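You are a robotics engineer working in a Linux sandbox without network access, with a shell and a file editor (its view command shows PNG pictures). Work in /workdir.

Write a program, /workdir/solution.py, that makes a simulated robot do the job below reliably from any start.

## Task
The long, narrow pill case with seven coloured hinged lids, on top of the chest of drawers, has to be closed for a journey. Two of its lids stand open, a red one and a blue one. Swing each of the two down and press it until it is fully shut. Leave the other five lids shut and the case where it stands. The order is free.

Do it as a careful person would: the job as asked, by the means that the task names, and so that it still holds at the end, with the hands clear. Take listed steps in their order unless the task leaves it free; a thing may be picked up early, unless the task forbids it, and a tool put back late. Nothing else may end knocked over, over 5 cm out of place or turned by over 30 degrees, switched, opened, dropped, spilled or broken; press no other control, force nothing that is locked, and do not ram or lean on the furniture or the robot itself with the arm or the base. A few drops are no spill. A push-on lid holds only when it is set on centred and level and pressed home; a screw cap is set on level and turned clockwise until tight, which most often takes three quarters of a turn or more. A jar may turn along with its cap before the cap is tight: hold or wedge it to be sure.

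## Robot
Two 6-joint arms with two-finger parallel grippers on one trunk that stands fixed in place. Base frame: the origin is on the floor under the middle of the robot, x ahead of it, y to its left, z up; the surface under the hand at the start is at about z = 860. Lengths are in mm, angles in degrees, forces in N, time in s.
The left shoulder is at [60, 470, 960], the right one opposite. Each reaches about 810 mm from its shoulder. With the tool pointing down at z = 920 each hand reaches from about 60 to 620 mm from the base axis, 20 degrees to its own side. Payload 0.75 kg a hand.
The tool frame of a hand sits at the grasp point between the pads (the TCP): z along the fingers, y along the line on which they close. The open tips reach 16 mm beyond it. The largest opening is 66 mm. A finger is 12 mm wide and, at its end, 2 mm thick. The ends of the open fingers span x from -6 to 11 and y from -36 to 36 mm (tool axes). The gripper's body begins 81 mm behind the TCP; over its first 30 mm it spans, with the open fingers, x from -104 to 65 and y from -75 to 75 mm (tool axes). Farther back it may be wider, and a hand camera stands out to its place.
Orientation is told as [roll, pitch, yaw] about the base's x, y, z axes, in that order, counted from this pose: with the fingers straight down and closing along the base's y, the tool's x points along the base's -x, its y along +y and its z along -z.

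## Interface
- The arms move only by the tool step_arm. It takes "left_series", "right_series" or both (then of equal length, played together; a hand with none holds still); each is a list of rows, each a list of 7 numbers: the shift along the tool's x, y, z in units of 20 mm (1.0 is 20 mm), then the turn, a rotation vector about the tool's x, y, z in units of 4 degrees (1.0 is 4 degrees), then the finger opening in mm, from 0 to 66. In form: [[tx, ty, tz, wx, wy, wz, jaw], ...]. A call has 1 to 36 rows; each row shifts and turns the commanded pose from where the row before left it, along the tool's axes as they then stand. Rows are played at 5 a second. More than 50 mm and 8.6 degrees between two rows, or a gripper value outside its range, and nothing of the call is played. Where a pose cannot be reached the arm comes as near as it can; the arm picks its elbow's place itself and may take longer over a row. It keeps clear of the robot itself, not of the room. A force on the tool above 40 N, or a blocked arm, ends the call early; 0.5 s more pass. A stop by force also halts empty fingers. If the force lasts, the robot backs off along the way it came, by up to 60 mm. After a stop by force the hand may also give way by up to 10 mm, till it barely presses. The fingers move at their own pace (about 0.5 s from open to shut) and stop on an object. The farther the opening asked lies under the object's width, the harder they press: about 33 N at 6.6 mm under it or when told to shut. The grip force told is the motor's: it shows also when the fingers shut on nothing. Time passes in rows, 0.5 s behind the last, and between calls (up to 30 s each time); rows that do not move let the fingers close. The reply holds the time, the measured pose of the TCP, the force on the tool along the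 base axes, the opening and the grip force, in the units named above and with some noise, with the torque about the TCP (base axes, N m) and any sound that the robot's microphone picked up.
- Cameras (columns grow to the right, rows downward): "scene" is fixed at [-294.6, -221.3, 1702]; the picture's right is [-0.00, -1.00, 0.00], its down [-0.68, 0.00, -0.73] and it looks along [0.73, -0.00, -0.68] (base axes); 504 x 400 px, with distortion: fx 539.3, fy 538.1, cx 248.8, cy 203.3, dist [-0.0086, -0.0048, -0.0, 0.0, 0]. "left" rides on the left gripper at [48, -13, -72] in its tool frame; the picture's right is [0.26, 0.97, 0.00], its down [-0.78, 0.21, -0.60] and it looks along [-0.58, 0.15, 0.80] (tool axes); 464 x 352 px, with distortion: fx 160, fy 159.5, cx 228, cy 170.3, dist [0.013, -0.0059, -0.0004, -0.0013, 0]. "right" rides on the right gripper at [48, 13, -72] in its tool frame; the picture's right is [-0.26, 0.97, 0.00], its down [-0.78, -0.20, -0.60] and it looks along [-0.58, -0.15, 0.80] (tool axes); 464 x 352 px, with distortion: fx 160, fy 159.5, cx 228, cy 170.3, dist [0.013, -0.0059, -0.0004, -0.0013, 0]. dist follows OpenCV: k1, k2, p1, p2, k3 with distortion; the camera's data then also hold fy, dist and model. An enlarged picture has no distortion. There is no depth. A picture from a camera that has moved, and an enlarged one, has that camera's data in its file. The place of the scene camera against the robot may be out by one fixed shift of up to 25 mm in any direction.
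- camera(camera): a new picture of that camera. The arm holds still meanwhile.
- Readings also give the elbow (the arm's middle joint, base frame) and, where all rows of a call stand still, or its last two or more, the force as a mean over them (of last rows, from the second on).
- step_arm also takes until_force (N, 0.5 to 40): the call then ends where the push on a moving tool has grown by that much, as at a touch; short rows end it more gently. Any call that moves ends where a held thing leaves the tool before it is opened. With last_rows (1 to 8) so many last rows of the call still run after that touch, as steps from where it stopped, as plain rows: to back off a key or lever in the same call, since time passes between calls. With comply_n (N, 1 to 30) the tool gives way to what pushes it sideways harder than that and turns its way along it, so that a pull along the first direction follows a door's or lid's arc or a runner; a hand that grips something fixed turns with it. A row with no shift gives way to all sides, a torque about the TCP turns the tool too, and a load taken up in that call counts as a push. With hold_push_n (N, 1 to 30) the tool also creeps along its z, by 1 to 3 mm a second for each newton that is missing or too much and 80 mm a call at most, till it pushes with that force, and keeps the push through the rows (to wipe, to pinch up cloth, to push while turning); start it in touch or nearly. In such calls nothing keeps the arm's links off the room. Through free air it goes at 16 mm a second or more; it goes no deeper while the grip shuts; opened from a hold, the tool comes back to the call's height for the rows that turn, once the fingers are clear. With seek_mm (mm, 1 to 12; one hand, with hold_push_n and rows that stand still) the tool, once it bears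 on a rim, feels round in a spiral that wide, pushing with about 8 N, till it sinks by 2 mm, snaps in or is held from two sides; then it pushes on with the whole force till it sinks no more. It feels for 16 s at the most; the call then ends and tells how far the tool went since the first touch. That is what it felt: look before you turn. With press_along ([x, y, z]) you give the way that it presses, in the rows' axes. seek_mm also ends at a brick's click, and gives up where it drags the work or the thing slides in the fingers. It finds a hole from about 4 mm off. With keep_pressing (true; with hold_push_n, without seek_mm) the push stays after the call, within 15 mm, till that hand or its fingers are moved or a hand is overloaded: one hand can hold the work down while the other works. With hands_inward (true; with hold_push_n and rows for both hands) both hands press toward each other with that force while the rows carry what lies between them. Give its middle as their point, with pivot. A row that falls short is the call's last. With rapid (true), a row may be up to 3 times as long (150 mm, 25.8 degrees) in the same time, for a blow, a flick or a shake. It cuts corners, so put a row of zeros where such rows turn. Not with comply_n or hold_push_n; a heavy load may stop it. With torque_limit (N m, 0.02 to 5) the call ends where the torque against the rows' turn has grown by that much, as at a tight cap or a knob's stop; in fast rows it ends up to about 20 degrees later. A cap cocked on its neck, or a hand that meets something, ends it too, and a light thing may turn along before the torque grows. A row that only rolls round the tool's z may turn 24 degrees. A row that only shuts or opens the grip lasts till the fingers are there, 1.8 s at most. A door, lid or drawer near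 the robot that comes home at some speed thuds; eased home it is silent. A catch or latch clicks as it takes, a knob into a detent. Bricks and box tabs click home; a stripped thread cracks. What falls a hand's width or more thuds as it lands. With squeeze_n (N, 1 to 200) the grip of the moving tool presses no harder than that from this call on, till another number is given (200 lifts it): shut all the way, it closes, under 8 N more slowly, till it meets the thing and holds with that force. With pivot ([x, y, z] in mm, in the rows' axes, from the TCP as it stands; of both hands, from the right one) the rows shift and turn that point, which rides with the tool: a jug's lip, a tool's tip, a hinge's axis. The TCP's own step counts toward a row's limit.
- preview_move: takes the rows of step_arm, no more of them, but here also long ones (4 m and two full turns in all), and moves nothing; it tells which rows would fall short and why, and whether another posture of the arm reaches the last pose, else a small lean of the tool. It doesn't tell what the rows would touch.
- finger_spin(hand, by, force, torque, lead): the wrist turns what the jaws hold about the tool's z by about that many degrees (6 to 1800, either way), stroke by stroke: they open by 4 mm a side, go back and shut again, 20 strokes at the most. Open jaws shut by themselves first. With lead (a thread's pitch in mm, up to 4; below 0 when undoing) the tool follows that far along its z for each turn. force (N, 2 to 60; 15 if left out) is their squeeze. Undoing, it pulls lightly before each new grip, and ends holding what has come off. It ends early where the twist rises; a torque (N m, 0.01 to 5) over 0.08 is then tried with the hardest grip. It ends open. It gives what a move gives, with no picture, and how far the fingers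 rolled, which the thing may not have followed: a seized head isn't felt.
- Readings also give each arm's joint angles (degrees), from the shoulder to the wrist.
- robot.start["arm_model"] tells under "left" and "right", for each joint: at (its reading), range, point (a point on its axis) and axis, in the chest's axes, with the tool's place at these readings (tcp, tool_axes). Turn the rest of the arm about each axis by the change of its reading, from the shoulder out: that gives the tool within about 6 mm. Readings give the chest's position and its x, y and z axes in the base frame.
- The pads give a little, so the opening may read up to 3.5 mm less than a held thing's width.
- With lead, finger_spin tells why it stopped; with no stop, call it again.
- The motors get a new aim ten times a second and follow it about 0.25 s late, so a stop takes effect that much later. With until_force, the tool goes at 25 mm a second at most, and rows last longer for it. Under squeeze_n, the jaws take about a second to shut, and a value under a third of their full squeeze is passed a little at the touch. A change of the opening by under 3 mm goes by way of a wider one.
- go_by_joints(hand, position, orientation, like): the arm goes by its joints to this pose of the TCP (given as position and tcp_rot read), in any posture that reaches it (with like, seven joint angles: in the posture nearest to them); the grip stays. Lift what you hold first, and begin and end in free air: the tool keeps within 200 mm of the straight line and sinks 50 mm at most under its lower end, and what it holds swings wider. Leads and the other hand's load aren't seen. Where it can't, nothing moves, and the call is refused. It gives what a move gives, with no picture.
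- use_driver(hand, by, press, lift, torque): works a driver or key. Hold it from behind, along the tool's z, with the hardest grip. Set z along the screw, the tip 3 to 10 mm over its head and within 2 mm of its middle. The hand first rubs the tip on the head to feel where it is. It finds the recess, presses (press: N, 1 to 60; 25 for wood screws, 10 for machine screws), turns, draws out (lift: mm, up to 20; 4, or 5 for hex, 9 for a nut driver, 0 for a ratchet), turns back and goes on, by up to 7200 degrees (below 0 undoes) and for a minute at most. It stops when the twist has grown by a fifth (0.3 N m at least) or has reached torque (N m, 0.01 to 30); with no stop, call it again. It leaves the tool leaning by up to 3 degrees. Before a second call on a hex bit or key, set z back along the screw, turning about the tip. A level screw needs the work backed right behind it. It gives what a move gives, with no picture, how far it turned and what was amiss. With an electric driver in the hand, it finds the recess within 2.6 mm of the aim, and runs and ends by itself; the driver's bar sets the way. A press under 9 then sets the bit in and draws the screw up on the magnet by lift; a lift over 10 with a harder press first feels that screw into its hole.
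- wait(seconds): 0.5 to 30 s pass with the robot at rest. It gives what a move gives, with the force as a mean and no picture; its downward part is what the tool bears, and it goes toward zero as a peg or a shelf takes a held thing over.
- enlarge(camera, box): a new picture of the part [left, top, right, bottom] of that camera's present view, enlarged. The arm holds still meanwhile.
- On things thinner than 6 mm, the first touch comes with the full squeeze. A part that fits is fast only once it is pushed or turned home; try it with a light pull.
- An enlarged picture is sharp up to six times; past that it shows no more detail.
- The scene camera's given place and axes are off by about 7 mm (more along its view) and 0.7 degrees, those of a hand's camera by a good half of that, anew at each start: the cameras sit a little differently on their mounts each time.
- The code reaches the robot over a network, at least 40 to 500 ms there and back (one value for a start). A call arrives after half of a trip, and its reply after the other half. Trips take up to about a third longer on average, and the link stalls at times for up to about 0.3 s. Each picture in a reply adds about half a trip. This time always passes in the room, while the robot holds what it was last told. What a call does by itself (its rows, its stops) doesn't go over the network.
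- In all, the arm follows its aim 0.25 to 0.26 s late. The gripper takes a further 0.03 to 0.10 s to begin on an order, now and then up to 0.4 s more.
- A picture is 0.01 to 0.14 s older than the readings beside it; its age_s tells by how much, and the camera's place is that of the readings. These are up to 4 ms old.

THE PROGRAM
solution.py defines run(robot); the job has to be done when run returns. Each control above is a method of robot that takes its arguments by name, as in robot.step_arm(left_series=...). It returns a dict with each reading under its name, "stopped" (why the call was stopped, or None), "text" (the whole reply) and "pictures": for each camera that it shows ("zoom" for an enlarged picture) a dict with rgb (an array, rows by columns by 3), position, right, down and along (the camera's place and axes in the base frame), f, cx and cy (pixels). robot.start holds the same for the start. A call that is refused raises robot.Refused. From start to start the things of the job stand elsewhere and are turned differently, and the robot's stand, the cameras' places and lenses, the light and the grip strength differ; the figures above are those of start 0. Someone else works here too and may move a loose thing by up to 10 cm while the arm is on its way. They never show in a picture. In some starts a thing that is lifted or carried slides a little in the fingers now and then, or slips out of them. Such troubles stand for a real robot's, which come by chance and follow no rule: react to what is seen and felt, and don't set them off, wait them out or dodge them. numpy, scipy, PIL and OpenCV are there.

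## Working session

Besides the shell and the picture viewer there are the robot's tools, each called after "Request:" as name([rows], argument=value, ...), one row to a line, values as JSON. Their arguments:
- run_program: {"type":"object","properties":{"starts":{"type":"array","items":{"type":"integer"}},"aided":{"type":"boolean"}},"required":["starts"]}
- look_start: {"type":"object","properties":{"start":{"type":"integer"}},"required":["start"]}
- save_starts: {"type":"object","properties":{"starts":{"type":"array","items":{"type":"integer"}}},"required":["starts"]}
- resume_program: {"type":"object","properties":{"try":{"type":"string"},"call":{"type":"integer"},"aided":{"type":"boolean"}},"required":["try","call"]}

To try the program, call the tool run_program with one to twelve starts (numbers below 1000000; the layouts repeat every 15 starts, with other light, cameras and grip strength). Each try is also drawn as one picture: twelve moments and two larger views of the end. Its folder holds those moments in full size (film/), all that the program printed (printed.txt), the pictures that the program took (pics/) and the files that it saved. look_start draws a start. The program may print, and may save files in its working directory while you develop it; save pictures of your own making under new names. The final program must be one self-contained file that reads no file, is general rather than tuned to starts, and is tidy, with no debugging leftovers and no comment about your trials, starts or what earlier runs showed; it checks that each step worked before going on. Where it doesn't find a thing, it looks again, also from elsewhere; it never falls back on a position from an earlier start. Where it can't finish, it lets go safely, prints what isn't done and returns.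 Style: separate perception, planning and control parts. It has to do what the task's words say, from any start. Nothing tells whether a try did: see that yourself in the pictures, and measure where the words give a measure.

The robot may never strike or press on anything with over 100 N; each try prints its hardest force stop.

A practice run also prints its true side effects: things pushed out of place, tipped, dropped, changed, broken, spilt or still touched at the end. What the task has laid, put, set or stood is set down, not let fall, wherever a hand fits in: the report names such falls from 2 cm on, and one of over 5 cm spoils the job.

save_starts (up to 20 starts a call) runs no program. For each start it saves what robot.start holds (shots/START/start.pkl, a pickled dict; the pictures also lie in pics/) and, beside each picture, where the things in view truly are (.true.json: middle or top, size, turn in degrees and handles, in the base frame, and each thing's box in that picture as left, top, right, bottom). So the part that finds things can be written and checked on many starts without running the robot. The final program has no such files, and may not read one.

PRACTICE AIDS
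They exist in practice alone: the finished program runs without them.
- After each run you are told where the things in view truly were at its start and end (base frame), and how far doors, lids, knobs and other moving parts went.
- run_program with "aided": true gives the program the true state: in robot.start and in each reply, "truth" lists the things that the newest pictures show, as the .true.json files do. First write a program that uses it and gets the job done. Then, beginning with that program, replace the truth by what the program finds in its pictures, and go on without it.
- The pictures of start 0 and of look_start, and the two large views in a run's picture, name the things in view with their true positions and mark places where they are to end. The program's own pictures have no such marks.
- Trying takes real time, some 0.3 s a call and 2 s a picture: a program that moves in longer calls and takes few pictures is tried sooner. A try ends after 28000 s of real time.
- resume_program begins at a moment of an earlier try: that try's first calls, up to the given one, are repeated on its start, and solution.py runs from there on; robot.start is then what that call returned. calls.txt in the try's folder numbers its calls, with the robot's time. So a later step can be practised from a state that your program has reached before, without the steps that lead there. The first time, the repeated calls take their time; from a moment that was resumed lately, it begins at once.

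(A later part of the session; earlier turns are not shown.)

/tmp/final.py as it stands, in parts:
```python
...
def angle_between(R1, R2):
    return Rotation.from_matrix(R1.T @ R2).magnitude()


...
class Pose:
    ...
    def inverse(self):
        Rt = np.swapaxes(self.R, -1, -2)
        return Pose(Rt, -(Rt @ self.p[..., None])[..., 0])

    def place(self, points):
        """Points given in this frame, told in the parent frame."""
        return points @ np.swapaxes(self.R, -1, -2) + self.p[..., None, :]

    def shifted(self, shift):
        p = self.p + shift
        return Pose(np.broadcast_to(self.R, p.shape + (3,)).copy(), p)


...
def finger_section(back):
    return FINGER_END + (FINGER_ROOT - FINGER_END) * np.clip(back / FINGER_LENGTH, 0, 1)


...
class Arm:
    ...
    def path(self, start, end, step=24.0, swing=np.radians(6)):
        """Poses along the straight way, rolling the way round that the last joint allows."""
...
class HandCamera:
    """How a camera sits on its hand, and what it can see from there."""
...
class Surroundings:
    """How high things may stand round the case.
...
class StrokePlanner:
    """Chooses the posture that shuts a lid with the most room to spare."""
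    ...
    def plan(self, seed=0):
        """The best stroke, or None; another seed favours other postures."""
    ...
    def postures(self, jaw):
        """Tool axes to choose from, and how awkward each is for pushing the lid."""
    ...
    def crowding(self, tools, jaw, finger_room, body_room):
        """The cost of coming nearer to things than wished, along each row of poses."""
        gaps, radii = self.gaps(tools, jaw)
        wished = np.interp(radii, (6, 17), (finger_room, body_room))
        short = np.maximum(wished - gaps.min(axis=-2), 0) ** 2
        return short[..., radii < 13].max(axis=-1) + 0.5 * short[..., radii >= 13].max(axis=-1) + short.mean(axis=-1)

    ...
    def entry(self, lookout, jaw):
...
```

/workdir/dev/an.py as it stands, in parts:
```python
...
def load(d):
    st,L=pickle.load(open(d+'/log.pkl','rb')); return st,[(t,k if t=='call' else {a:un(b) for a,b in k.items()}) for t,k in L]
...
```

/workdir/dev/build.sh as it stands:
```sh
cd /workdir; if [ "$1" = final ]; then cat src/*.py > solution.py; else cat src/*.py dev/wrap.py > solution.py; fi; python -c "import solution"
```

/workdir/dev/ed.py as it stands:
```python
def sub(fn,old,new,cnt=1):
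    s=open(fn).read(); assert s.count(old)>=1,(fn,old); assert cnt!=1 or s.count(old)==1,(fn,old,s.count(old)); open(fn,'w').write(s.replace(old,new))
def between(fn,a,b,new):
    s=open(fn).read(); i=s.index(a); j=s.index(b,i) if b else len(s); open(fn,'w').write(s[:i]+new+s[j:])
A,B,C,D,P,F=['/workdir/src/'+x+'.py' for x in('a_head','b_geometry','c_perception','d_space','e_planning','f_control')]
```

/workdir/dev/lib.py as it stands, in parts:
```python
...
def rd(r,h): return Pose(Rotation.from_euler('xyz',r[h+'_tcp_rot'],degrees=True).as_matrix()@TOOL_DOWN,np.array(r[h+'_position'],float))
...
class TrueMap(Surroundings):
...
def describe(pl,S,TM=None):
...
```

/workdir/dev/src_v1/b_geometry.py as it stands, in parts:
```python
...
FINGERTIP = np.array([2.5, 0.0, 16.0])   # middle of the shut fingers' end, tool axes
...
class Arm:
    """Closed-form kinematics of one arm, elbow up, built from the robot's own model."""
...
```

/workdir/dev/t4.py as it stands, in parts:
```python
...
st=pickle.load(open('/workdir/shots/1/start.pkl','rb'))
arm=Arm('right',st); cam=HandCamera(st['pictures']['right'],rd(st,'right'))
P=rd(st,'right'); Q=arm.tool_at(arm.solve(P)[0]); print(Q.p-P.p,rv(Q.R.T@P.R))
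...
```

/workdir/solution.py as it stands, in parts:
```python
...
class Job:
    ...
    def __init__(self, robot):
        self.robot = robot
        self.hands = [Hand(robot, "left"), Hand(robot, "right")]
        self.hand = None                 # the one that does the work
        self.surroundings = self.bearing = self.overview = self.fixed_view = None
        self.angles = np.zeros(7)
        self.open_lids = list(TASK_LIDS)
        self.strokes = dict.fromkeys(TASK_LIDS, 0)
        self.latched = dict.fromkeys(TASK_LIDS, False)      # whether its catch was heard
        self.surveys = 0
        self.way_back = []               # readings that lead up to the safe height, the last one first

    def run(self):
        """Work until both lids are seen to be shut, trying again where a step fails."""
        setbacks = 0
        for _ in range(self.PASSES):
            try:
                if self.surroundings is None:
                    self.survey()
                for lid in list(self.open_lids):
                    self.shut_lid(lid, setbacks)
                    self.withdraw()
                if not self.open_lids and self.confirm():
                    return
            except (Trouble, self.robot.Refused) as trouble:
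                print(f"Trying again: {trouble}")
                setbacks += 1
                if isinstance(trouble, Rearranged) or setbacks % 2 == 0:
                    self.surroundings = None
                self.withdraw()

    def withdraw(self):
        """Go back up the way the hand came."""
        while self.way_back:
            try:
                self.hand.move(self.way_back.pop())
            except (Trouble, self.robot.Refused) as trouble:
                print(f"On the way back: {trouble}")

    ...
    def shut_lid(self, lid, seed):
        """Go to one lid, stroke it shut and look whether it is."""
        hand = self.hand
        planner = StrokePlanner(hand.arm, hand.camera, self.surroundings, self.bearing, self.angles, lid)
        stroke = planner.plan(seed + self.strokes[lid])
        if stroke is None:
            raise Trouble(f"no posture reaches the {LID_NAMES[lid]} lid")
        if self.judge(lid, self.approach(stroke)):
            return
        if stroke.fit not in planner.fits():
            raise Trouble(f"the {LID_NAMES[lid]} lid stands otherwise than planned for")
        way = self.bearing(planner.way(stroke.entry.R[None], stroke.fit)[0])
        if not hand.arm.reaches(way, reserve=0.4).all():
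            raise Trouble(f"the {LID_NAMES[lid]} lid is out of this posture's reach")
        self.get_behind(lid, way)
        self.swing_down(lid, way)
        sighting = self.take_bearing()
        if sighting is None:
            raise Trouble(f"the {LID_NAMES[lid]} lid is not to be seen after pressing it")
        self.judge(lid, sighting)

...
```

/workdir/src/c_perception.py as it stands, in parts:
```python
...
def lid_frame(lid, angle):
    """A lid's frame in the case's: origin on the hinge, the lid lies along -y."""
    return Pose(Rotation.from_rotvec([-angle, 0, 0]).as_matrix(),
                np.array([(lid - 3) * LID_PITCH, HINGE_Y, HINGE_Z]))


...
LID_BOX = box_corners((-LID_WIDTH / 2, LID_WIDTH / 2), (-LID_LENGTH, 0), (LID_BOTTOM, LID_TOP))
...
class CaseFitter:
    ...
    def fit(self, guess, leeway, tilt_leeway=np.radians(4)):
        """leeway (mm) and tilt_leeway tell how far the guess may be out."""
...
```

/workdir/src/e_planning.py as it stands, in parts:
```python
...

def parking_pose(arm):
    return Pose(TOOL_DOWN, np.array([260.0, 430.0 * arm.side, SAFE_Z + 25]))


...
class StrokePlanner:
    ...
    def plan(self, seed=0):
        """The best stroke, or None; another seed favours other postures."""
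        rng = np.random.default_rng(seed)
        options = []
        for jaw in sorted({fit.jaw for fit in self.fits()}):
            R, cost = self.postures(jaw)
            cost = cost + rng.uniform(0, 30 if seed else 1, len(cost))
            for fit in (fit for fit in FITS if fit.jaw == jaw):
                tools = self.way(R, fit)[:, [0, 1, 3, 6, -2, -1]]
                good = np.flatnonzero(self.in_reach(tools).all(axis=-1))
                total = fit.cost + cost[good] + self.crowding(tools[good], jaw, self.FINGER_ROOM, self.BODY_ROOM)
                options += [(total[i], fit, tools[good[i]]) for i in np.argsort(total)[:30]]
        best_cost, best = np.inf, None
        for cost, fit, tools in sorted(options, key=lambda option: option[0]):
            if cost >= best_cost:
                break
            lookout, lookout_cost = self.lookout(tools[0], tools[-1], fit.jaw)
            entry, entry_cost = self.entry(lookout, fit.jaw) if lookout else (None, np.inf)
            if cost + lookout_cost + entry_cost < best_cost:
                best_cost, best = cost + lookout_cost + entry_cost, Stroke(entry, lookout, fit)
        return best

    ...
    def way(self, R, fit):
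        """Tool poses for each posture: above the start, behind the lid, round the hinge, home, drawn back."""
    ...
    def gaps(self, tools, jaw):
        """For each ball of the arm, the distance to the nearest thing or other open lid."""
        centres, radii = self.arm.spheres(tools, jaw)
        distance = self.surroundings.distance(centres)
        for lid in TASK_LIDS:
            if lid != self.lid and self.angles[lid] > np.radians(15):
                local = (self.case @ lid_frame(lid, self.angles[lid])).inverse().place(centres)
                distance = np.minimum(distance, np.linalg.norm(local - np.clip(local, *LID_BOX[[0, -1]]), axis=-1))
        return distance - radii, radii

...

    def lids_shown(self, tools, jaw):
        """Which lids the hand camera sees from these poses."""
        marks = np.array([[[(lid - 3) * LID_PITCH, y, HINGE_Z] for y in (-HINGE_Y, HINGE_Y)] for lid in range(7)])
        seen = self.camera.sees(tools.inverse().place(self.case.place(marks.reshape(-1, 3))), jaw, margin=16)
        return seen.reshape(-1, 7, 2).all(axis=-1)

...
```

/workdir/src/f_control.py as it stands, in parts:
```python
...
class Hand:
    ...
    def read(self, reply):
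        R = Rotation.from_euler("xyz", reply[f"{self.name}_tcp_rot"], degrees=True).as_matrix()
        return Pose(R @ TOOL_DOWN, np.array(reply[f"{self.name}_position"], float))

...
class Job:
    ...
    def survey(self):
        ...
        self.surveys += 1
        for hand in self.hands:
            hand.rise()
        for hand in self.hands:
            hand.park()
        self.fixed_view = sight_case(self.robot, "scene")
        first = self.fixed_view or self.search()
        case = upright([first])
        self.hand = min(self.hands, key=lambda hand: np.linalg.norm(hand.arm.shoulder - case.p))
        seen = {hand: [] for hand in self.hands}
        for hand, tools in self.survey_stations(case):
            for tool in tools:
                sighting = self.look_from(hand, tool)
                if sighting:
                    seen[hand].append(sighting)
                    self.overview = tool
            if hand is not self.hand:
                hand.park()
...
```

```bash
cd /workdir; python dev/an.py 013 | cut -c1-240; cat dev/an.py; python dev/an.py 013_start10 -v | cut -c1-200 | head -70
```

```text
== 10 L10 mount True [-2.1 -1.3  4.9]; map off [-3. -6.] under 10; mount True [-2.3 -1.2  4.9]; map off [-4. -6.] under 10; mount True [-2.5 -1.1  5.3]; map off [-4. -9.] under 10 unexpl 0 nosight 0
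  lid 0 no stroke ['44/4']
  lid0 a108 tilt 45 over 47 jaw34 gap3.5/6 shift 5/4,3/1,2/0 err z-3..+2 x1 truegap [43.  2.] end [ -7. -47.  -0.] by 6 fz -0/6 [('click', 5)] after -0.1
  lid 4 no stroke ['13/3', '8/2']
  lid4 a110 tilt 45 over 16 jaw34 gap8/0 shift 17/3,9/2,1/0,1/0 err z-2..+2 x1 truegap [90. 86.] end [  0. -49.   4.] by 5 fz 1/4 [('click', 3)] after -0.5
== 4 L4 mount True [ 5.3 -0.1 -3.9]; map off [4. 7.] under 16; mount True [ 5.3 -0.1 -3.6]; map off [9. 2.] under 10; mount True [ 5.2 -0.  -3.7]; map off [4. 3.] under 12 unexpl 0 nosight 0
  lid 0 no stroke []
  lid0 a112 tilt 15 over 20 jaw0 gap8/0 shift 8/3,4/1,2/0 err z-3..+1 x1 truegap [60. 38.] end [  1. -34.   3.] by 4 fz 11/5 [('click', 2)] after 0.1
  lid 4 no stroke ['9/1', '1/2']
  lid4 a111 tilt 5 over 18 jaw0 gap8/0 shift 7/2,5/2,1/0 err z-1..+1 x2 truegap [77. 81.] end [  1. -35.   3.] by 5 fz 16/5 [('click', 1)] after -0.6
== 9 L9 mount True [-0.2  1.1 -1. ]; map off [  3. -16.] under 4; mount True [-0.1  1.4 -1. ]; map off [  2. -17.] under 4; mount True [-0.   1.  -1.1]; map off [  5. -18.] under 0 unexpl 0 nosight 0
  lid 0 no stroke []
  lid0 a111 tilt 25 over 6 jaw0 gap8/0 shift 13/2,1/1,1/0 err z-4..+3 x1 truegap [72. 51.] end [ -1. -36.   8.] by 7 fz 1/4 [('click', 3)] after 0.2
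  lid 4 no stroke ['10/0', '3/1']
  lid4 a112 tilt 45 over 15 jaw0 gap8/0 shift 10/2,3/1,1/1 err z-2..+2 x1 truegap [ 7. 25.] end [  0. -31.   4.] by 6 fz 0/6 [('click', 1)] after -0.0
exec(open('/workdir/dev/lib.py').read())
def un(x):
    if isinstance(x,tuple) and len(x)==2 and isinstance(x[0],str):
        d={k:un(v) for k,v in x[1].items()}
        if x[0]=='Fit': d.setdefault('jaw',0.)
        if x[0]=='Sighting': return Sighting(None,**d)
        return globals()[x[0]](**d)
    return x
def load(d):
    st,L=pickle.load(open(d+'/log.pkl','rb')); return st,[(t,k if t=='call' else {a:un(b) for a,b in k.items()}) for t,k in L]
def report(d,v=0,maps=None):
    s=int(d.split('start')[-1]); st,L=load(d); M=None; out=[]; last=None; way=None; un_=[]; B=Bearing(); plan=None
    arm={h:Arm(h,st) for h in('left','right')}; strokes=[]; cur=None; fails=0; odd=set()
    for i,(t,k) in enumerate(L):
        if t=='call' and 'text' in k['reply']:
            r=k['reply']
            for l in r['text'].split('\n'):
                if not l.startswith(('left','right','time','chest','taken','heard: click')) and 'times; it has' not in l: odd.add(l[:150])
            if r.get('heard') and cur is not None: cur['heard'].append((r['heard'],len(cur['press'])))
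            if k['name']=='step_arm' and cur is not None and 'right_wrist_force' in r: cur['fz']=r['right_wrist_force'][2]
        if t=='mount': out.append('mount %s %s'%(k['ok'],k['mount'].p-k['told'].p))
        if t=='unexplained': un_.append(int(k['area']))
        if t=='sight':
            fails+=k['sighting'] is None
            if k['sighting'] is not None:
                last=k['sighting']
                if v: print('sight',k['camera'],np.degrees(last.angles[[0,4]]),np.degrees(last.spread[[0,4]]),last.support)
                if cur is not None and cur['press'] and 'after' not in cur: cur['after']=np.degrees(last.angles[cur['lid']]).round(1)
            elif v: print('sight',k['camera'],None)
        if t=='map':
            M=Surroundings(k['case']); M.heights=k['heights'].astype(int); TM=TrueMap(s,k['case'])
            near=np.linalg.norm(M.ground-M.case.p,axis=-1)<200
            under=ndimage.binary_opening((TM.heights>M.heights+3)&near,np.ones((2,2)))
            out.append('map off %s under %d'%((M.case.p-truecase(s).p)[:2].round(),under.sum()))
            if maps is not None:
                Q=Surroundings(truecase(s)); c=M.cells((M.case@truecase(s).inverse()).place(Q.ground))
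                Q.heights=ndimage.map_coordinates(M.heights,[c[...,0],c[...,1]],order=0,mode='nearest'); im=show_heights(Q,s); cv2.putText(im,f'{s} L{s%15}',(5,20),0,.7,(255,255,255),2); maps.append(im)
        if t=='plan':
            plan=k; cur=dict(lid=k['lid'],err=[],press=[],heard=[],shift=[],way=None,gap=[]); strokes.append(cur); B=k['bearing']; cur['plan']=k
        if t=='bearing' and cur is not None and k['ok']:
            if plan['stroke'] is not None:
                a,b=B(plan['stroke'].lookout),k['bearing'](plan['stroke'].lookout); cur['shift'].append('%.0f/%.0f'%(np.linalg.norm(fingertip(a)-fingertip(b)),np.degrees(angle_between(a.R,b.R))))
            B=k['bearing']
        if t=='way': cur['way']=k['way']; cur['angle']=np.degrees(k['angles'][k['lid']]); cur['B']=B
        if t=='move' and cur is not None and cur['way'] is not None and 'after' not in cur:
            Bc=cur['B']; hinge=Bc.frame@M.case@lid_frame(cur['lid'],0); tip=lambda P: hinge.inverse().place(fingertip(P)[None])[0]
            true=Bc.frame.inverse()@Pose(Bc.twist.T@k['pose'].R,k['pose'].p); c,r=arm[k['hand']].spheres(true,plan['stroke'].fit.jaw); g=TM.distance(c)-r; cur['gap'].append((g[r<13].min(),g[r>=13].min()))
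            if v: print('  ',tip(k['target']),tip(k['pose']),tip(k['pose'])-tip(k['target']),'' if k['free'] else 'press fz %.0f'%cur['fz'],np.degrees(k['leads'][:,1]))
            if not k['free']: cur['press'].append((tip(k['pose']),tip(k['target']),cur['fz']))
            elif not cur['press'] and tip(k['target'])[2]<45: cur['err'].append(tip(k['pose'])-tip(k['target']))
    print(f'== {s} L{s%15}','; '.join(out),'unexpl',max(un_ or [0]),'nosight',fails,*odd)
    for c in strokes:
        S=c['plan']['stroke']
        if c['way'] is None or not c['press']: print('  lid',c['lid'],'no stroke',c['shift']); continue
        R=M.case.R.T@S.entry.R; ov=overhang(StrokePlanner(None,None,M,None,None,0),S.entry.R,S.fit.jaw); e=np.array(c['err'])
        print('  lid%d a%.0f tilt %.0f over %.0f jaw%g gap%g/%g shift %s err z%+.0f..%+.0f x%.0f truegap %s end %s by %.0f fz %.0f/%d %s after %s'%(c['lid'],c['angle'],np.degrees(np.arccos(min(1,-R[2,2]))),ov,S.fit.jaw,S.fit.gap,S.fit.aside,','.join(c['shift']),e[:,2].min(),e[:,2].max(),np.abs(e[:,0]).max(),np.min(c['gap'],0).round(),c['press'][-1][0].round(),c['press'][-1][0][2]-c['press'][-1][1][2],c['press'][-1][2],len(c['press']),c['heard'],c.get('after')))
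if __name__=='__main__':
    v='-v' in sys.argv; maps=[] if '-m' in sys.argv else None
    for a in sys.argv[1:]:
        if a[0]!='-':
            for d in sorted(glob.glob(f'/workdir/runs/{a}*')): report(d,v,maps)
    if maps: mont(maps,n=4,W=400,H=400)
sight scene [108.5 108.2] [0.9 0.9] [1. 1. 1. 1. 1. 1. 1.]
sight right [113.1 112.9] [0.7 0.7] [0.6 1.  1.  1.  0.3 0.9 1. ]
sight left [107.  107.1] [1.  0.9] [1. 1. 1. 1. 1. 1. 1.]
sight left [110.1 109.9] [0.9 1. ] [1.  0.8 1.  1.  1.  1.  1. ]
sight left [107. 107.] [1.1 1. ] [1. 1. 1. 1. 1. 1. 1.]
sight left [109.8 110.1] [0.9 0.9] [1. 1. 1. 1. 1. 1. 1.]
sight scene [108.5 108.2] [0.9 0.9] [1. 1. 1. 1. 1. 1. 1.]
sight right [113.3 122. ] [ 0.7 85.9] [0.6 1.  1.  1.  0.  1.  1. ]
sight left [107.3 107.1] [1.  0.9] [1. 1. 1. 1. 1. 1. 1.]
sight left [110.3 110.1] [1. 1.] [1.  0.8 1.  1.  1.  1.  1. ]
sight left [107. 107.] [1.1 1. ] [1. 1. 1. 1. 1. 1. 1.]
sight left [107.4 107.7] [0.9 0.9] [1. 1. 1. 1. 1. 1. 1.]
sight left [108.  108.5] [0.9 1. ] [1. 1. 1. 1. 1. 1. 1.]
   [ 33.  -14.6  76.2] [ 32.4 -15.3  73.8] [-0.5 -0.6 -2.4]  [-1.4  0.8]
   [ 33.  -27.4  79.4] [ 32.6 -25.8  75.4] [-0.4  1.6 -4.1]  [-2.   0.8]
   [ 33.  -27.4  79.4] [ 32.7 -28.1  80. ] [-0.2 -0.7  0.5]  [-1.9  0.8]
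   [ 33.  -14.6  76.2] [ 30.6 -16.   76.3] [-2.4 -1.4  0.1]  [-1.9  0.8]
   [ 33.  -14.6  76.2] [ 31.7 -15.3  75.6] [-1.3 -0.7 -0.7]  [-1.9  0.8]
   [20.7 -2.3 58.8] [20.3 -2.3 58.6] [-0.3  0.  -0.2]  [-1.9  0.8]
   [ 8.3 10.  41.4] [ 8.7  9.7 41. ] [ 0.3 -0.3 -0.4]  [-1.9  0.6]
   [-2.2 20.6 26.5] [-3.  22.  26.2] [-0.8  1.4 -0.3]  [-1.9  0.2]
   [-2.2 14.1 28.1] [-1.8 14.8 24.9] [ 0.5  0.6 -3.2]  [-2.2  0.2]
   [-2.2  7.7 29.7] [-1.1  8.3 29.8] [1.1 0.6 0.2]  [-2.2  0.2]
   [-2.2  1.3 31.3] [-1.5  1.  32. ] [ 0.7 -0.3  0.7]  [-1.8  0.2]
   [-3.9 -8.3 33.9] [-3.  -8.7 32.9] [ 0.9 -0.4 -1. ]  [-1.9  0.2]
   [ -5.6 -17.9  34. ] [ -5.9 -16.9  34.5] [-0.2  0.9  0.5]  [-1.9  0.2]
   [ -7.4 -26.8  31.9] [ -8.2 -26.7  31.7] [-0.8  0.1 -0.2]  [-2.1  0.2]
   [ -8.2 -34.6  27.8] [ -8.  -33.9  28.7] [0.2 0.7 0.9]  [-2.1  0.2]
   [ -8.2 -40.8  22.1] [ -9.  -42.2  20.7] [-0.8 -1.5 -1.3]  [-2.   0.2]
   [ -8.2 -45.1  15.2] [ -7.9 -45.5  17.7] [ 0.3 -0.4  2.5]  [-1.8  0.2]
   [ -8.2 -47.4   7.8] [ -6.3 -46.6  10.4] [1.9 0.8 2.6] press fz 1 [-1.8  0.2]
   [ -8.2 -47.7   3.4] [ -6.5 -47.1   8.6] [1.8 0.6 5.2] press fz 0 [-1.8  0.2]
   [ -8.2 -47.7   0.9] [ -7.1 -46.9   7.3] [1.1 0.8 6.4] press fz 1 [-1.8  0.2]
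   [ -8.2 -47.7  -1.6] [ -7.  -46.7   6. ] [1.2 1.  7.6] press fz -0 [-1.8  0.2]
   [ -8.2 -47.7  -4.1] [ -7.2 -47.    3.5] [1.  0.7 7.6] press fz 2 [-1.8  0.2]
   [ -8.2 -47.7  -6.6] [ -7.  -47.   -0.4] [1.2 0.6 6.2] press fz -0 [-1.8  0.2]
   [114.5 -45.1  86.1] [115.2 -45.9  83.5] [ 0.7 -0.7 -2.6]  [-1.7  0.2]
sight left [ -0.1 108.5] [0.9 1. ] [0.9 1.  1.  1.  1.  1.  1. ]
sight left [ -1.6 109.7] [1.  0.9] [0.9 0.7 1.  1.  1.  1.  1. ]
sight left [ -1.  109.4] [0.9 0.9] [1.  0.7 1.  1.  1.  1.  0.7]
   [ 47.9 -22.2  75.7] [ 47.3 -23.6  75.1] [-0.6 -1.4 -0.6]  [-1.9  1.1]
   [ 47.9 -38.7  79.8] [ 48.9 -38.7  83.3] [1.  0.  3.5]  [-1.5  1.1]
   [ 47.9 -38.7  79.8] [ 47.1 -37.6  79.7] [-0.8  1.1 -0.1]  [-1.5  1. ]
   [ 47.9 -22.2  75.7] [ 48.  -21.1  74.7] [ 0.1  1.1 -1. ]  [-1.5  0.7]
   [ 47.9 -22.2  75.7] [ 48.4 -22.   74.1] [ 0.5  0.2 -1.5]  [-1.8  0.7]
   [ 23.3 -38.6  85.4] [ 24.  -40.9  84.4] [ 0.7 -2.2 -1. ]  [-1.6  0.7]
   [ 93.8 -59.4 242.9] [ 95.4 -58.  244.7] [1.6 1.4 1.8]  [-1.6  0.7]
   [ 118.9 -536.3  233.5] [ 122.1 -537.8  232.8] [ 3.2 -1.5 -0.6]  [-0.   0.7]
   [114.9 323.7 233.5] [116.9 323.5 233.8] [ 1.9 -0.2  0.4]  [-0.4  0.8]
sight scene [  0.5 108.4] [0.8 0.9] [0.9 1.  1.  1.  1.  1.  1. ]
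   [-27.2 157.  239.5] [-25.8 155.3 239.6] [ 1.3 -1.7  0.1]  [-0.4  0.6]
sight right [  0.2 113.3] [0.8 0.7] [0.9 1.  0.9 1.  0.3 0.9 1. ]
   [114.9 323.7 233.5] [114.8 322.  232.5] [-0.2 -1.6 -1. ]  [-0.5  0.6]
   [  -7.  -192.1  231.7] [  -8.7 -198.7  228. ] [-1.7 -6.6 -3.7]  [-0.   1.3]
sight left [  0.1 107.4] [0.9 0.9] [0.9 1.  1.  1.  1.  1.  1. ]
   [130.1 -40.8 251.2] [131.3 -40.6 252.7] [1.3 0.2 1.5]  [-0.   1.3]
sight left [ -0.7 109.4] [1.1 1. ] [1.  0.7 1.  1.  1.  1.  1. ]
   [ -63.7 -146.9  241. ] [ -57.8 -140.8  238.4] [ 5.9  6.  -2.5]  [-0.   1.3]
sight left [  0.1 107.3] [1.3 0.8] [0.9 1.  1.  1.  1.  1.  1. ]
sight left [ -1.2 109.9] [0.9 0.8] [1.  0.8 1.  1.  1.  0.9 1. ]
sight left [ -0.5 109.6] [0.8 0.8] [1.  0.7 1.  1.  1.  0.7 1. ]
sight left [ -0.9 109.7] [0.8 0.7] [0.9 0.7 1.  1.  1.  0.7 1. ]
   [52.2 -0.5 76.1] [51.3 -0.7 77.7] [-0.8 -0.2  1.6]  [-2.1  0.7]
   [ 52.2 -17.1  80.3] [ 54.8 -18.7  78. ] [ 2.6 -1.6 -2.3]  [-2.2  0.7]
   [ 52.2 -17.1  80.3] [ 50.7 -15.9  84.7] [-1.5  1.2  4.4]  [-2.1  0.7]
   [52.2 -0.5 76.1] [55.  -1.1 73.7] [ 2.9 -0.6 -2.4]  [-2.1  0.9]
   [52.2 -0.5 76.1] [51.4 -0.  75.9] [-0.8  0.5 -0.2]  [-2.1  0.4]
   [34.   4.4 57.3] [35.5  4.5 57.8] [1.5 0.1 0.5]  [-2.1  0.6]
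   [15.8  9.2 38.5] [15.9  9.8 36. ] [ 0.1  0.6 -2.4]  [-2.1  0.3]
   [ 0.2 13.4 22.3] [ 0.9 13.2 24.4] [ 0.7 -0.2  2.1]  [-2.1  0.5]
```

```bash
cd /workdir; cat > dev/t17.py <<'EOF'
# model clearance of each finger from the lid on the way down
exec(open('/workdir/dev/an.py').read().split("if __name__")[0])
def clear(case,lid,angle,way,jaw):
    inv=(case@lid_frame(lid,angle)).inverse(); out=[]
    tools=way[0].shifted(np.linspace(0,1,30)[:,None]*(way[1].p-way[0].p))
    for sy in(-1,1):
        pts=np.array([FINGERTIP+[sx*finger_section(b)[0],sy*(jaw/2+k*finger_section(b)[1]),-b] for b in range(0,60,2) for sx in np.linspace(-1,1,5) for k in(0,1)])
        loc=inv.place(tools.place(pts).reshape(-1,3))
        d=np.minimum(np.linalg.norm(loc-np.clip(loc,*LID_BOX[[0,-1]]),axis=-1),np.linalg.norm(loc-np.clip(loc,[-7,-45.4,-.6],[7,-42,1.75]),axis=-1))
        out.append((loc[-len(pts):,2].mean(),d.min()))
    return [round(o[1],1) for o in sorted(out,reverse=True)]
if __name__=='__main__':
  for d in sorted(sum([glob.glob(f'/workdir/runs/{a}*') for a in sys.argv[1:]],[])):
    st,L=load(d); o=[]
    for t,k in L:
        if t=='map': case=k['case']
        if t=='plan': S=k['stroke']
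        if t=='way' and S.fit.jaw: o.append('lid%d gap%g a%.0f push/idle %s'%(k['lid'],S.fit.gap,np.degrees(k['angles'][k['lid']]),clear(case,k['lid'],k['angles'][k['lid']],k['way'],S.fit.jaw)))
    if o: print(os.path.basename(d),*o,sep=' | ')
EOF
python dev/t17.py 009 010 011 012 013 | sed 's/np.float64//g'
```

```text
009_start21 | lid0 gap8 a110 push/idle [(8.4), (12.1)] | lid4 gap8 a112 push/idle [(8.2), (8.9)]
009_start24 | lid4 gap8 a111 push/idle [(7.9), (6.6)]
009_start27 | lid0 gap8 a109 push/idle [(7.4), (6.8)] | lid4 gap3.5 a107 push/idle [(5.6), (11.4)]
009_start29 | lid4 gap8 a113 push/idle [(8.3), (10.8)]
009_start33 | lid0 gap8 a110 push/idle [(8.0), (8.9)] | lid4 gap8 a109 push/idle [(9.3), (9.9)]
010_start26 | lid0 gap8 a110 push/idle [(7.6), (7.0)]
011_start36 | lid0 gap8 a111 push/idle [(8.4), (11.8)] | lid4 gap8 a112 push/idle [(8.0), (12.3)]
011_start39 | lid4 gap8 a110 push/idle [(8.0), (13.1)]
011_start41 | lid0 gap8 a110 push/idle [(7.6), (7.0)]
011_start42 | lid0 gap8 a110 push/idle [(7.5), (6.5)] | lid4 gap3.5 a108 push/idle [(5.6), (10.8)]
011_start48 | lid0 gap8 a110 push/idle [(8.0), (9.0)] | lid4 gap8 a111 push/idle [(7.6), (6.2)]
012_start1 | lid4 gap8 a110 push/idle [(8.9), (18.1)]
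012_start12 | lid0 gap8 a110 push/idle [(7.5), (6.4)] | lid4 gap3.5 a108 push/idle [(5.6), (10.8)]
012_start6 | lid0 gap8 a110 push/idle [(8.4), (12.0)] | lid4 gap5 a112 push/idle [(5.0), (18.7)]
013_start10 | lid0 gap3.5 a108 push/idle [(12.5), (0.2)] | lid4 gap8 a109 push/idle [(8.8), (5.6)] | lid4 gap8 a110 push/idle [(7.7), (5.8)]
013_start9 | lid4 gap8 a113 push/idle [(12.7), (15.5)]
```

```bash
cd /workdir; cat dev/t4.py; python dev/t4.py > /tmp/before.txt 2>&1; python - <<'EOF'
exec(open('/workdir/dev/ed.py').read())
sub(P,'''                total = fit.cost + cost[good] + self.crowding(tools[good], jaw, self.FINGER_ROOM, self.BODY_ROOM)
''','''                total = (fit.cost + cost[good] + self.grazing(tools[good, 1], jaw)
                         + self.crowding(tools[good], jaw, self.FINGER_ROOM, self.BODY_ROOM))
''')
sub(P,'''    def lids_shown(self, tools, jaw):''','''    def grazing(self, tools, jaw):
        """The cost of the fingers' inner faces coming close to the lid that stands between them."""
        if not jaw:
            return 0.0
        faces = FINGERTIP + np.array([[share * finger_section(back)[0], side * jaw / 2, -back] for side in (-1, 1)
                                      for back in range(0, 40, 3) for share in np.linspace(-1, 1, 5)])
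        local = (self.case @ lid_frame(self.lid, self.angles[self.lid])).inverse().place(tools.place(faces))
        return 20 * np.maximum(5 - distance_to_lid(local).min(axis=-1), 0) ** 2

    def lids_shown(self, tools, jaw):''')
sub(P,'''                distance = np.minimum(distance, np.linalg.norm(local - np.clip(local, *LID_BOX[[0, -1]]), axis=-1))
''','''                distance = np.minimum(distance, distance_to_lid(local))
''')
sub(P,'''def parking_pose(arm):''','''def distance_to_lid(points):
    """From points, given in a lid's frame, to that lid."""
    return np.linalg.norm(points - np.clip(points, *LID_BOX[[0, -1]]), axis=-1)


def parking_pose(arm):''')
EOF
python dev/t4.py > /tmp/after.txt 2>&1; wc -l /tmp/after.txt; diff <(sed 's/[0-9.]*s\b//' /tmp/before.txt) <(sed 's/[0-9.]*s\b//' /tmp/after.txt) | cut -c1-200 | head -40
cat > dev/t18.py <<'EOF'
# replan logged strokes on the logged maps with the present planner
exec(open('/workdir/dev/t17.py').read().split("if __name__")[0].split('\n',1)[1]) if 0 else None
import sys
src=open('/workdir/dev/t17.py').read(); exec(src[:src.rindex("if __name__")])
for d in sorted(sum([glob.glob(f'/workdir/runs/{a}*') for a in sys.argv[1:]],[])):
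    st,L=load(d); s=int(d.split('start')[-1]); name=None
    for i,(t,k) in enumerate(L):
        if t=='move': name=k['hand']
        if t=='mount': mount=k['mount']
        if t=='map':
            M=Surroundings(k['case']); M.heights=k['heights'].astype(int); solid=np.arange(M.LEVELS+18)<M.heights[...,None]
            M.room=M.CELL*np.where(solid,.5-ndimage.distance_transform_edt(solid),ndimage.distance_transform_edt(~solid)-.5)
        if t=='plan' and k['stroke'].fit.jaw:
            cam=HandCamera(st['pictures'][name],rd(st,name)); cam.mount=mount
            pl=StrokePlanner(Arm(name,st),cam,M,k['bearing'],k['angles'],k['lid']); t0=time.process_time(); S=pl.plan(0); dt=time.process_time()-t0
            same=angle_between(S.entry.R,k['stroke'].entry.R)<1e-3 and S.fit==k['stroke'].fit
            print(os.path.basename(d),'%.1fs'%dt,'same' if same else describe(pl,S,TrueMap(s,M.case)),clear(M.case,k['lid'],k['angles'][k['lid']],pl.way(S.entry.R[None],S.fit)[0],S.fit.jaw))
EOF
python dev/t18.py 011 013_start10 | sed 's/np.float64//g'
```

```text
exec(open('/workdir/dev/lib.py').read())
st=pickle.load(open('/workdir/shots/1/start.pkl','rb'))
arm=Arm('right',st); cam=HandCamera(st['pictures']['right'],rd(st,'right'))
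P=rd(st,'right'); Q=arm.tool_at(arm.solve(P)[0]); print(Q.p-P.p,rv(Q.R.T@P.R))
for s in (map(int,sys.argv[1:]) if sys.argv[1:] else range(14)):
    M=TrueMap(s); ang=np.radians([110,0,0,0,110,0,0.])
    for lid in (0,4):
        t0=time.time(); pl=StrokePlanner(arm,cam,M,Bearing(),ang,lid); S=pl.plan()
        print(s,describe(pl,S) if S else None,'%.1fs'%(time.time()-t0)); ang[lid]=0
29 /tmp/after.txt
2,19c2,19
< 0 lid0 jaw 0 gap 8/0 tilt 0 over 16 yaw 89 look [-2. 21. 85.] n=7/7 gap 66/57 app 83/101 3.9s
< 0 lid4 jaw 0 gap 8/0 tilt 0 over 16 yaw 89 look [-12.  10.  85.] n=6/7 gap 58/61 app 88/88 3.4s
< 1 lid0 jaw 0 gap 8/0 tilt 0 over 16 yaw 89 look [-11.  28.  85.] n=7/7 gap 74/57 app 95/121 3.7s
< 1 lid4 jaw 0 gap 8/0 tilt 5 over 17 yaw 89 look [-19.   8.  85.] n=6/7 gap 64/32 app 78/46 3.0s
< 2 lid0 jaw 0 gap 8/0 tilt 5 over 15 yaw 75 look [-5. 47. 85.] n=7/7 gap 28/45 app 46/69 3.8s
< 2 lid4 jaw 0 gap 8/0 tilt 5 over 11 yaw 89 look [-12.  18.  85.] n=6/6 gap 115/78 app 136/127 3.0s
< 3 lid0 jaw 34 gap 8/0 tilt 20 over 10 yaw 0 look [-11. -18. 125.] n=7/6 gap 56/65 app 75/112 1.5s
< 3 lid4 jaw 34 gap 8/0 tilt 40 over 14 yaw -10 look [-58. -15.  85.] n=6/6 gap 50/56 app 81/84 0.6s
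< 4 lid0 jaw 0 gap 8/0 tilt 15 over 16 yaw -75 look [ 29. -17. 105.] n=7/7 gap 58/25 app 75/48 3.8s
< 4 lid4 jaw 0 gap 8/0 tilt 5 over 18 yaw 119 look [ 5. 21. 85.] n=7/7 gap 81/79 app 95/102 2.9s
< 5 lid0 jaw 0 gap 8/0 tilt 0 over 16 yaw 89 look [-13.  31.  85.] n=7/7 gap 38/48 app 63/87 4.0s
< 5 lid4 jaw 0 gap 8/0 tilt 10 over 16 yaw 105 look [-13.  31.  85.] n=7/7 gap 63/28 app 73/63 2.6s
< 6 lid0 jaw 34 gap 8/0 tilt 25 over 7 yaw 0 look [45. -4. 85.] n=4/6 gap 27/29 app 48/57 2.5s
< 6 lid4 jaw 34 gap 5/-6 tilt 0 over 5 yaw -19 look [  1.  15. 125.] n=6/7 gap 11/52 app 35/58 4.3s
< 7 lid0 jaw 0 gap 8/0 tilt 0 over 16 yaw 89 look [-13.  31.  85.] n=7/7 gap 74/57 app 95/121 4.0s
< 7 lid4 jaw 0 gap 8/0 tilt 0 over 16 yaw 89 look [ 0.  0. 85.] n=7/7 gap 87/72 app 111/121 3.1s
< 8 lid0 jaw 0 gap 8/0 tilt 5 over 17 yaw 89 look [-20.  27.  85.] n=7/7 gap 80/66 app 99/120 3.4s
< 8 lid4 jaw 0 gap 8/0 tilt 25 over 20 yaw 75 look [-44.  -8.  85.] n=6/7 gap 69/54 app 89/86 2.3s
---
> 0 lid0 jaw 0 gap 8/0 tilt 0 over 16 yaw 89 look [-2. 21. 85.] n=7/7 gap 66/57 app 83/101 3.4s
> 0 lid4 jaw 0 gap 8/0 tilt 0 over 16 yaw 89 look [-12.  10.  85.] n=6/7 gap 58/61 app 88/88 3.0s
> 1 lid0 jaw 0 gap 8/0 tilt 0 over 16 yaw 89 look [-11.  28.  85.] n=7/7 gap 74/57 app 95/121 3.3s
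> 1 lid4 jaw 0 gap 8/0 tilt 5 over 17 yaw 89 look [-19.   8.  85.] n=6/7 gap 64/32 app 78/46 2.5s
> 2 lid0 jaw 0 gap 8/0 tilt 5 over 15 yaw 75 look [-5. 47. 85.] n=7/7 gap 28/45 app 46/69 3.1s
> 2 lid4 jaw 0 gap 8/0 tilt 5 over 11 yaw 89 look [-12.  18.  85.] n=6/6 gap 115/78 app 136/127 2.1s
> 3 lid0 jaw 34 gap 8/0 tilt 20 over 10 yaw 0 look [-11. -18. 125.] n=7/6 gap 56/65 app 75/112 1.1s
> 3 lid4 jaw 34 gap 8/0 tilt 40 over 14 yaw -10 look [-58. -15.  85.] n=6/6 gap 50/56 app 81/84 0.4s
> 4 lid0 jaw 0 gap 8/0 tilt 15 over 16 yaw -75 look [ 29. -17. 105.] n=7/7 gap 58/25 app 75/48 2.7s
> 4 lid4 jaw 0 gap 8/0 tilt 5 over 18 yaw 119 look [ 5. 21. 85.] n=7/7 gap 81/79 app 95/102 2.3s
> 5 lid0 jaw 0 gap 8/0 tilt 0 over 16 yaw 89 look [-13.  31.  85.] n=7/7 gap 38/48 app 63/87 3.0s
> 5 lid4 jaw 0 gap 8/0 tilt 10 over 16 yaw 105 look [-13.  31.  85.] n=7/7 gap 63/28 app 73/63 1.9s
> 6 lid0 jaw 34 gap 8/0 tilt 25 over 7 yaw 0 look [45. -4. 85.] n=4/6 gap 27/29 app 48/57 2.0s
> 6 lid4 jaw 34 gap 5/-6 tilt 0 over 5 yaw -19 look [  1.  15. 125.] n=6/7 gap 11/52 app 35/58 3.5s
> 7 lid0 jaw 0 gap 8/0 tilt 0 over 16 yaw 89 look [-13.  31.  85.] n=7/7 gap 74/57 app 95/121 3.2s
> 7 lid4 jaw 0 gap 8/0 tilt 0 over 16 yaw 89 look [ 0.  0. 85.] n=7/7 gap 87/72 app 111/121 2.3s
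> 8 lid0 jaw 0 gap 8/0 tilt 5 over 17 yaw 89 look [-20.  27.  85.] n=7/7 gap 80/66 app 99/120 2.7s
> 8 lid4 jaw 0 gap 8/0 tilt 25 over 20 yaw 75 look [-44.  -8.  85.] n=6/7 gap 69/54 app 89/86 1.9s
22,25c22,25
< 10 lid0 jaw 0 gap 8/0 tilt 10 over 14 yaw 75 look [ 0. 45. 85.] n=7/7 gap 60/32 app 75/39 2.2s
011_start36 2.0s same [(8.4), (11.5)]
011_start36 3.2s same [(8.0), (12.8)]
011_start39 1.7s same [(8.0), (13.3)]
011_start41 2.0s same [(7.6), (6.7)]
011_start42 0.9s same [(7.5), (6.2)]
011_start42 1.0s same [(5.6), (9.7)]
011_start48 1.5s same [(8.0), (10.2)]
011_start48 0.5s same [(7.6), (7.7)]Traceback (most recent call last):
  File "/workdir/dev/t18.py", line 16, in <module>
    same=angle_between(S.entry.R,k['stroke'].entry.R)<1e-3 and S.fit==k['stroke'].fit
                       ^^^^^^^
AttributeError: 'NoneType' object has no attribute 'entry'
```

```bash
cd /workdir; diff <(sed 's/ [0-9.]*s$//' /tmp/before.txt) <(sed 's/ [0-9.]*s$//' /tmp/after.txt); cat > dev/t19.py <<'EOF'
import sys
src=open('/workdir/dev/t17.py').read(); exec(src[:src.rindex("if __name__")])
st,L=load('/workdir/runs/013_start10'); name='left'
for i,(t,k) in enumerate(L):
    if t=='mount': mount=k['mount']
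    if t=='map':
        M=Surroundings(k['case']); M.heights=k['heights'].astype(int); solid=np.arange(M.LEVELS+18)<M.heights[...,None]
        M.room=M.CELL*np.where(solid,.5-ndimage.distance_transform_edt(solid),ndimage.distance_transform_edt(~solid)-.5)
    if t=='plan' and k['lid']==0:
        for nm in('left','right'):
          cam=HandCamera(st['pictures'][nm],rd(st,nm))
          pl=StrokePlanner(Arm(nm,st),cam,M,k['bearing'],k['angles'],k['lid'])
          print(nm,'postures',[len(pl.postures(j)[0]) for j in(0,34)])
          for seed in (0,1,2):
            t0=time.process_time(); S=pl.plan(seed); dt=time.process_time()-t0
            print(' ',seed,'%.1fs'%dt,S and (describe(pl,S,TrueMap(10,M.case)),clear(M.case,0,k['angles'][0],pl.way(S.entry.R[None],S.fit)[0],S.fit.jaw)))
EOF
python dev/t19.py | sed 's/np.float64//g'
```

```text
left postures [123, 14]
  0 0.2s None
  1 0.2s None
  2 0.2s None
right postures [2329, 1124]
  0 2.3s ('lid0 jaw 0 gap 8/0 tilt 10 over 16 yaw 75 look [ 1. 30. 85.] n=7/7 gaps 58/35 app 84/38 TRUE 58/39 app 87/48', [(9.6), (7.5)])
  1 2.3s ('lid0 jaw 0 gap 8/0 tilt 10 over 16 yaw 75 look [ 1. 30. 85.] n=7/7 gaps 58/35 app 84/38 TRUE 58/39 app 87/48', [(9.6), (7.5)])
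  2 2.2s ('lid0 jaw 0 gap 8/0 tilt 5 over 17 yaw 75 look [ 1. 30. 85.] n=7/6 gaps 65/33 app 79/35 TRUE 65/35 app 82/42', [(9.4), (7.5)])
left postures [125, 14]
  0 0.2s ('lid0 jaw 34 gap 3.5/6 tilt 45 over 46 yaw -19 look [119. -47.  85.] n=4/6 gaps 23/-13 app 24/-11 TRUE 19/-17 app 20/5', [(12.5), (0.0)])
  1 0.2s ('lid0 jaw 34 gap 3.5/6 tilt 45 over 46 yaw -19 look [119. -47.  85.] n=4/6 gaps 23/-13 app 24/-11 TRUE 19/-17 app 20/5', [(12.5), (0.0)])
  2 0.2s ('lid0 jaw 34 gap 3.5/6 tilt 45 over 46 yaw -19 look [119. -47.  85.] n=4/6 gaps 23/-13 app 24/-11 TRUE 19/-17 app 20/5', [(12.5), (0.0)])
right postures [2364, 1144]
  0 2.3s ('lid0 jaw 0 gap 8/0 tilt 10 over 12 yaw 89 look [15. 30. 85.] n=7/7 gaps 61/38 app 84/43 TRUE 61/38 app 84/57', [(8.0), (8.0)])
  1 2.3s ('lid0 jaw 0 gap 8/0 tilt 10 over 15 yaw 89 look [15. 30. 85.] n=7/6 gaps 60/39 app 84/48 TRUE 60/39 app 84/64', [(8.1), (8.1)])
  2 2.2s ('lid0 jaw 0 gap 8/0 tilt 10 over 8 yaw 89 look [15. 30. 85.] n=7/7 gaps 60/28 app 74/31 TRUE 63/36 app 77/45', [(8.0), (8.0)])
```

```bash
cd /workdir; python - <<'EOF'
exec(open('/workdir/dev/ed.py').read())
sub(F,'''        self.hand = None                 # the one that does the work
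''','''        self.hand = None                 # the one that does the work
        self.handicap = dict.fromkeys(self.hands, 0.0)      # mm; grows where a hand finds no posture
''')
sub(F,'''        self.hand = min(self.hands, key=lambda hand: np.linalg.norm(hand.arm.shoulder - case.p))
''','''        self.hand = min(self.hands, key=lambda hand: np.linalg.norm(hand.arm.shoulder - case.p) + self.handicap[hand])
''')
sub(F,'''        if stroke is None:
''','''        if stroke is None:
            self.handicap[hand] += 60.0
''')
sub(F,'''                    self.surroundings = None
                self.withdraw()
''','''                    self.surroundings = None
                if setbacks % 3 == 0:
                    self.open_lids.reverse()
                self.withdraw()
''')
EOF
sh dev/build.sh final; awk 'length>120' solution.py; grep -n -i -E "pickle|open\(|truth|FAULT|_LOG|trial|debug|todo" solution.py; grep -n "print(" solution.py; grep -n "#" solution.py | grep -v "# ===" | cut -c1-170; md5sum solution.py
```

```text
524:        trials = np.radians(np.arange(0, 127, 2.0))
525:        pixels = np.stack([self.picture.project((case @ lid_frame(lid, a)).place(places)) for a in trials])
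530:        return trials[np.argmax((covered - 0.3) * extent)]
824:    rng = np.random.default_rng(seed)
902:        rng = np.random.default_rng(seed)
1233:                print(f"Trying again: {trouble}")
1247:                print(f"On the way back: {trouble}")
1256:            print(f"While parking: {trouble}")
1258:            print("Not done: not seen to be shut: " + ", ".join(f"the {LID_NAMES[lid]} lid" for lid in self.open_lids))
1260:            print("Done: the red and the blue lid are shut.")
1448:        print(f"Giving up: {error!r}")
16:TOOL_DOWN = np.diag([-1.0, 1.0, -1.0])   # tool axes at roll = pitch = yaw = 0
17:SURFACE_Z = 860.0                        # top of the chest of drawers
21:# Geometry: poses, the arm and the hand
91:FINGERTIP = np.array([2.5, 0.0, 16.0])   # middle of the shut fingers' end, tool axes
92:FINGER_LENGTH = 71.0                     # from the end to the widest place
93:FINGER_END = np.array([5.5, 2.0])        # half sizes of the shut pair along x and y ...
94:FINGER_ROOT = np.array([27.0, 26.0])     # ... and at its widest place
121:    for y in np.linspace(-66, 66, 7):                                # the fingers' rail
123:    balls.append([55, -14 * side, -85, 14])                          # hand camera
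124:    balls += [[-14, 0, -120, 35], [-52, 0, -130, 20]]                # motor and bracket
126:    balls += [[0, 0, z, 38] for z in (-150, -175, -200)]             # wrist
151:        self.limits[4, 0] = 0.15       # the wrist stays bent one way, off its singular posture
221:# Perception: pictures, the pill case, the fingertips and the free space
224:# The case's frame has its origin on the surface under the case's middle, x along the
225:# row from the red lid to the purple one, y toward the hinges and z up.
228:LID_SATURATIONS = (0.60, 0.68, 0.62, 0.35, 0.40, 0.35, 0.35)    # at a lid's rim
233:LID_TOP, LID_BOTTOM = 1.75, 0.0          # the lid's two faces, from the hinge's height
236:WOOD = np.array([1.0, 0.745, 0.49])      # the surface's colour under neutral light
353:    for side in (-1, 1):                   # a neighbour level with it covers the flank
383:    case: Pose             # in the base frame, going by the camera's told pose
384:    angles: np.ndarray     # how far each lid stands open
385:    support: np.ndarray    # share of each lid's outline that was found
386:    spread: np.ndarray     # uncertainty of each lid's angle
447:    for lid in (1, 2, 5, 6):               # green is left out as too common a colour
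514:        own = np.isin(labels, 1 + np.flatnonzero(share > 0.25 * share.max()))     # wide letters cut a lid in two
643:    eye: np.ndarray        # the camera's place, in cells
644:    reach: np.ndarray      # down to which level the line of sight to each cell is free
645:    covered: np.ndarray    # cells that some thing other than the case hides
661:    LEVELS = 62              # nothing on the chest is taken to be higher
662:    HANDLE_LEVELS = 22       # up to here things may jut out over the bare surface
684:        deepen = np.clip(shade, 0, 1)                    # shadows deepen the wood's colour
723:                   for level, layer in enumerate(cleared)]     # high up, lines of sight are less sure
731:        self.surface = bare & (np.arange(len(bare))[:, None] > bare.argmax(axis=0) + 7)     # off the front edge
735:        outvoted = (covered >= 3) & (cleared[..., :1] < 2)     # one view alone may have mistaken a thing's foot
779:# Planning: where to look from, and how to stroke a lid shut
782:SAFE_Z = SURFACE_Z + 255.0               # above this the hand passes over everything
783:PRESS_RADIUS = 32.0                      # from the hinge to where the lid is pressed
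784:SURVEY_OFFSETS = ((0, 200), (0, -200), (-190, 0), (90, 0))     # of the camera from the case
868:    jaw: float             # shut, both go behind the lid; ajar, one does and takes less room
869:    gap: float             # between the finger and the lid's back
870:    depth: float           # under the lid's top edge
871:    aside: float           # off the lid's middle, along the row
872:    cost: float            # of making do with this
885:    entry: Pose            # at the safe height
886:    lookout: Pose          # close to the lid, with the case in view
930:        axes[..., 1] *= np.where(axes[:, 1:2, 1] < 0, -1, 1)         # y toward the finger behind the lid
948:        if self.angles[self.lid] > np.radians(70):       # a flank that leans over the lid jams on its edge
951:        if jaw:                                          # the idle finger has to clear the case and the surface
964:            climb = run * np.array([0, -1, 0.25])        # the lid's edge rises until it is upright
972:        toe = -edges[:, 0, :, 2].min(axis=-1)            # the end's lowest corner touches first
977:        lift = fit.depth + 28 + 2 * np.maximum(end[:, 2], 0)          # takes both fingers well over the lid
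1051:# Control: moving the hands, and doing the job
1073:        self.leads = np.zeros((2, 6))            # for each joint's two ways of turning
1210:        self.hand = None                 # the one that does the work
1211:        self.handicap = dict.fromkeys(self.hands, 0.0)      # mm; grows where a hand finds no posture
1216:        self.latched = dict.fromkeys(TASK_LIDS, False)      # whether its catch was heard
1218:        self.way_back = []               # readings that lead up to the safe height, the last one first
1365:        hand.settle(lookout.shifted(22 * unit(self.way_back[-1].p - lookout.p)), 3.0, tries=2)     # learns the leads
1412:        hand.settle(hover.shifted(way[3].p - start.p), 2.0, tries=2)       # learns the leads for the swing
1447:    except Exception as error:           # whatever went wrong, the hands are still taken clear
45f9ad260d8a9a88abf6e33987d89021  solution.py
```

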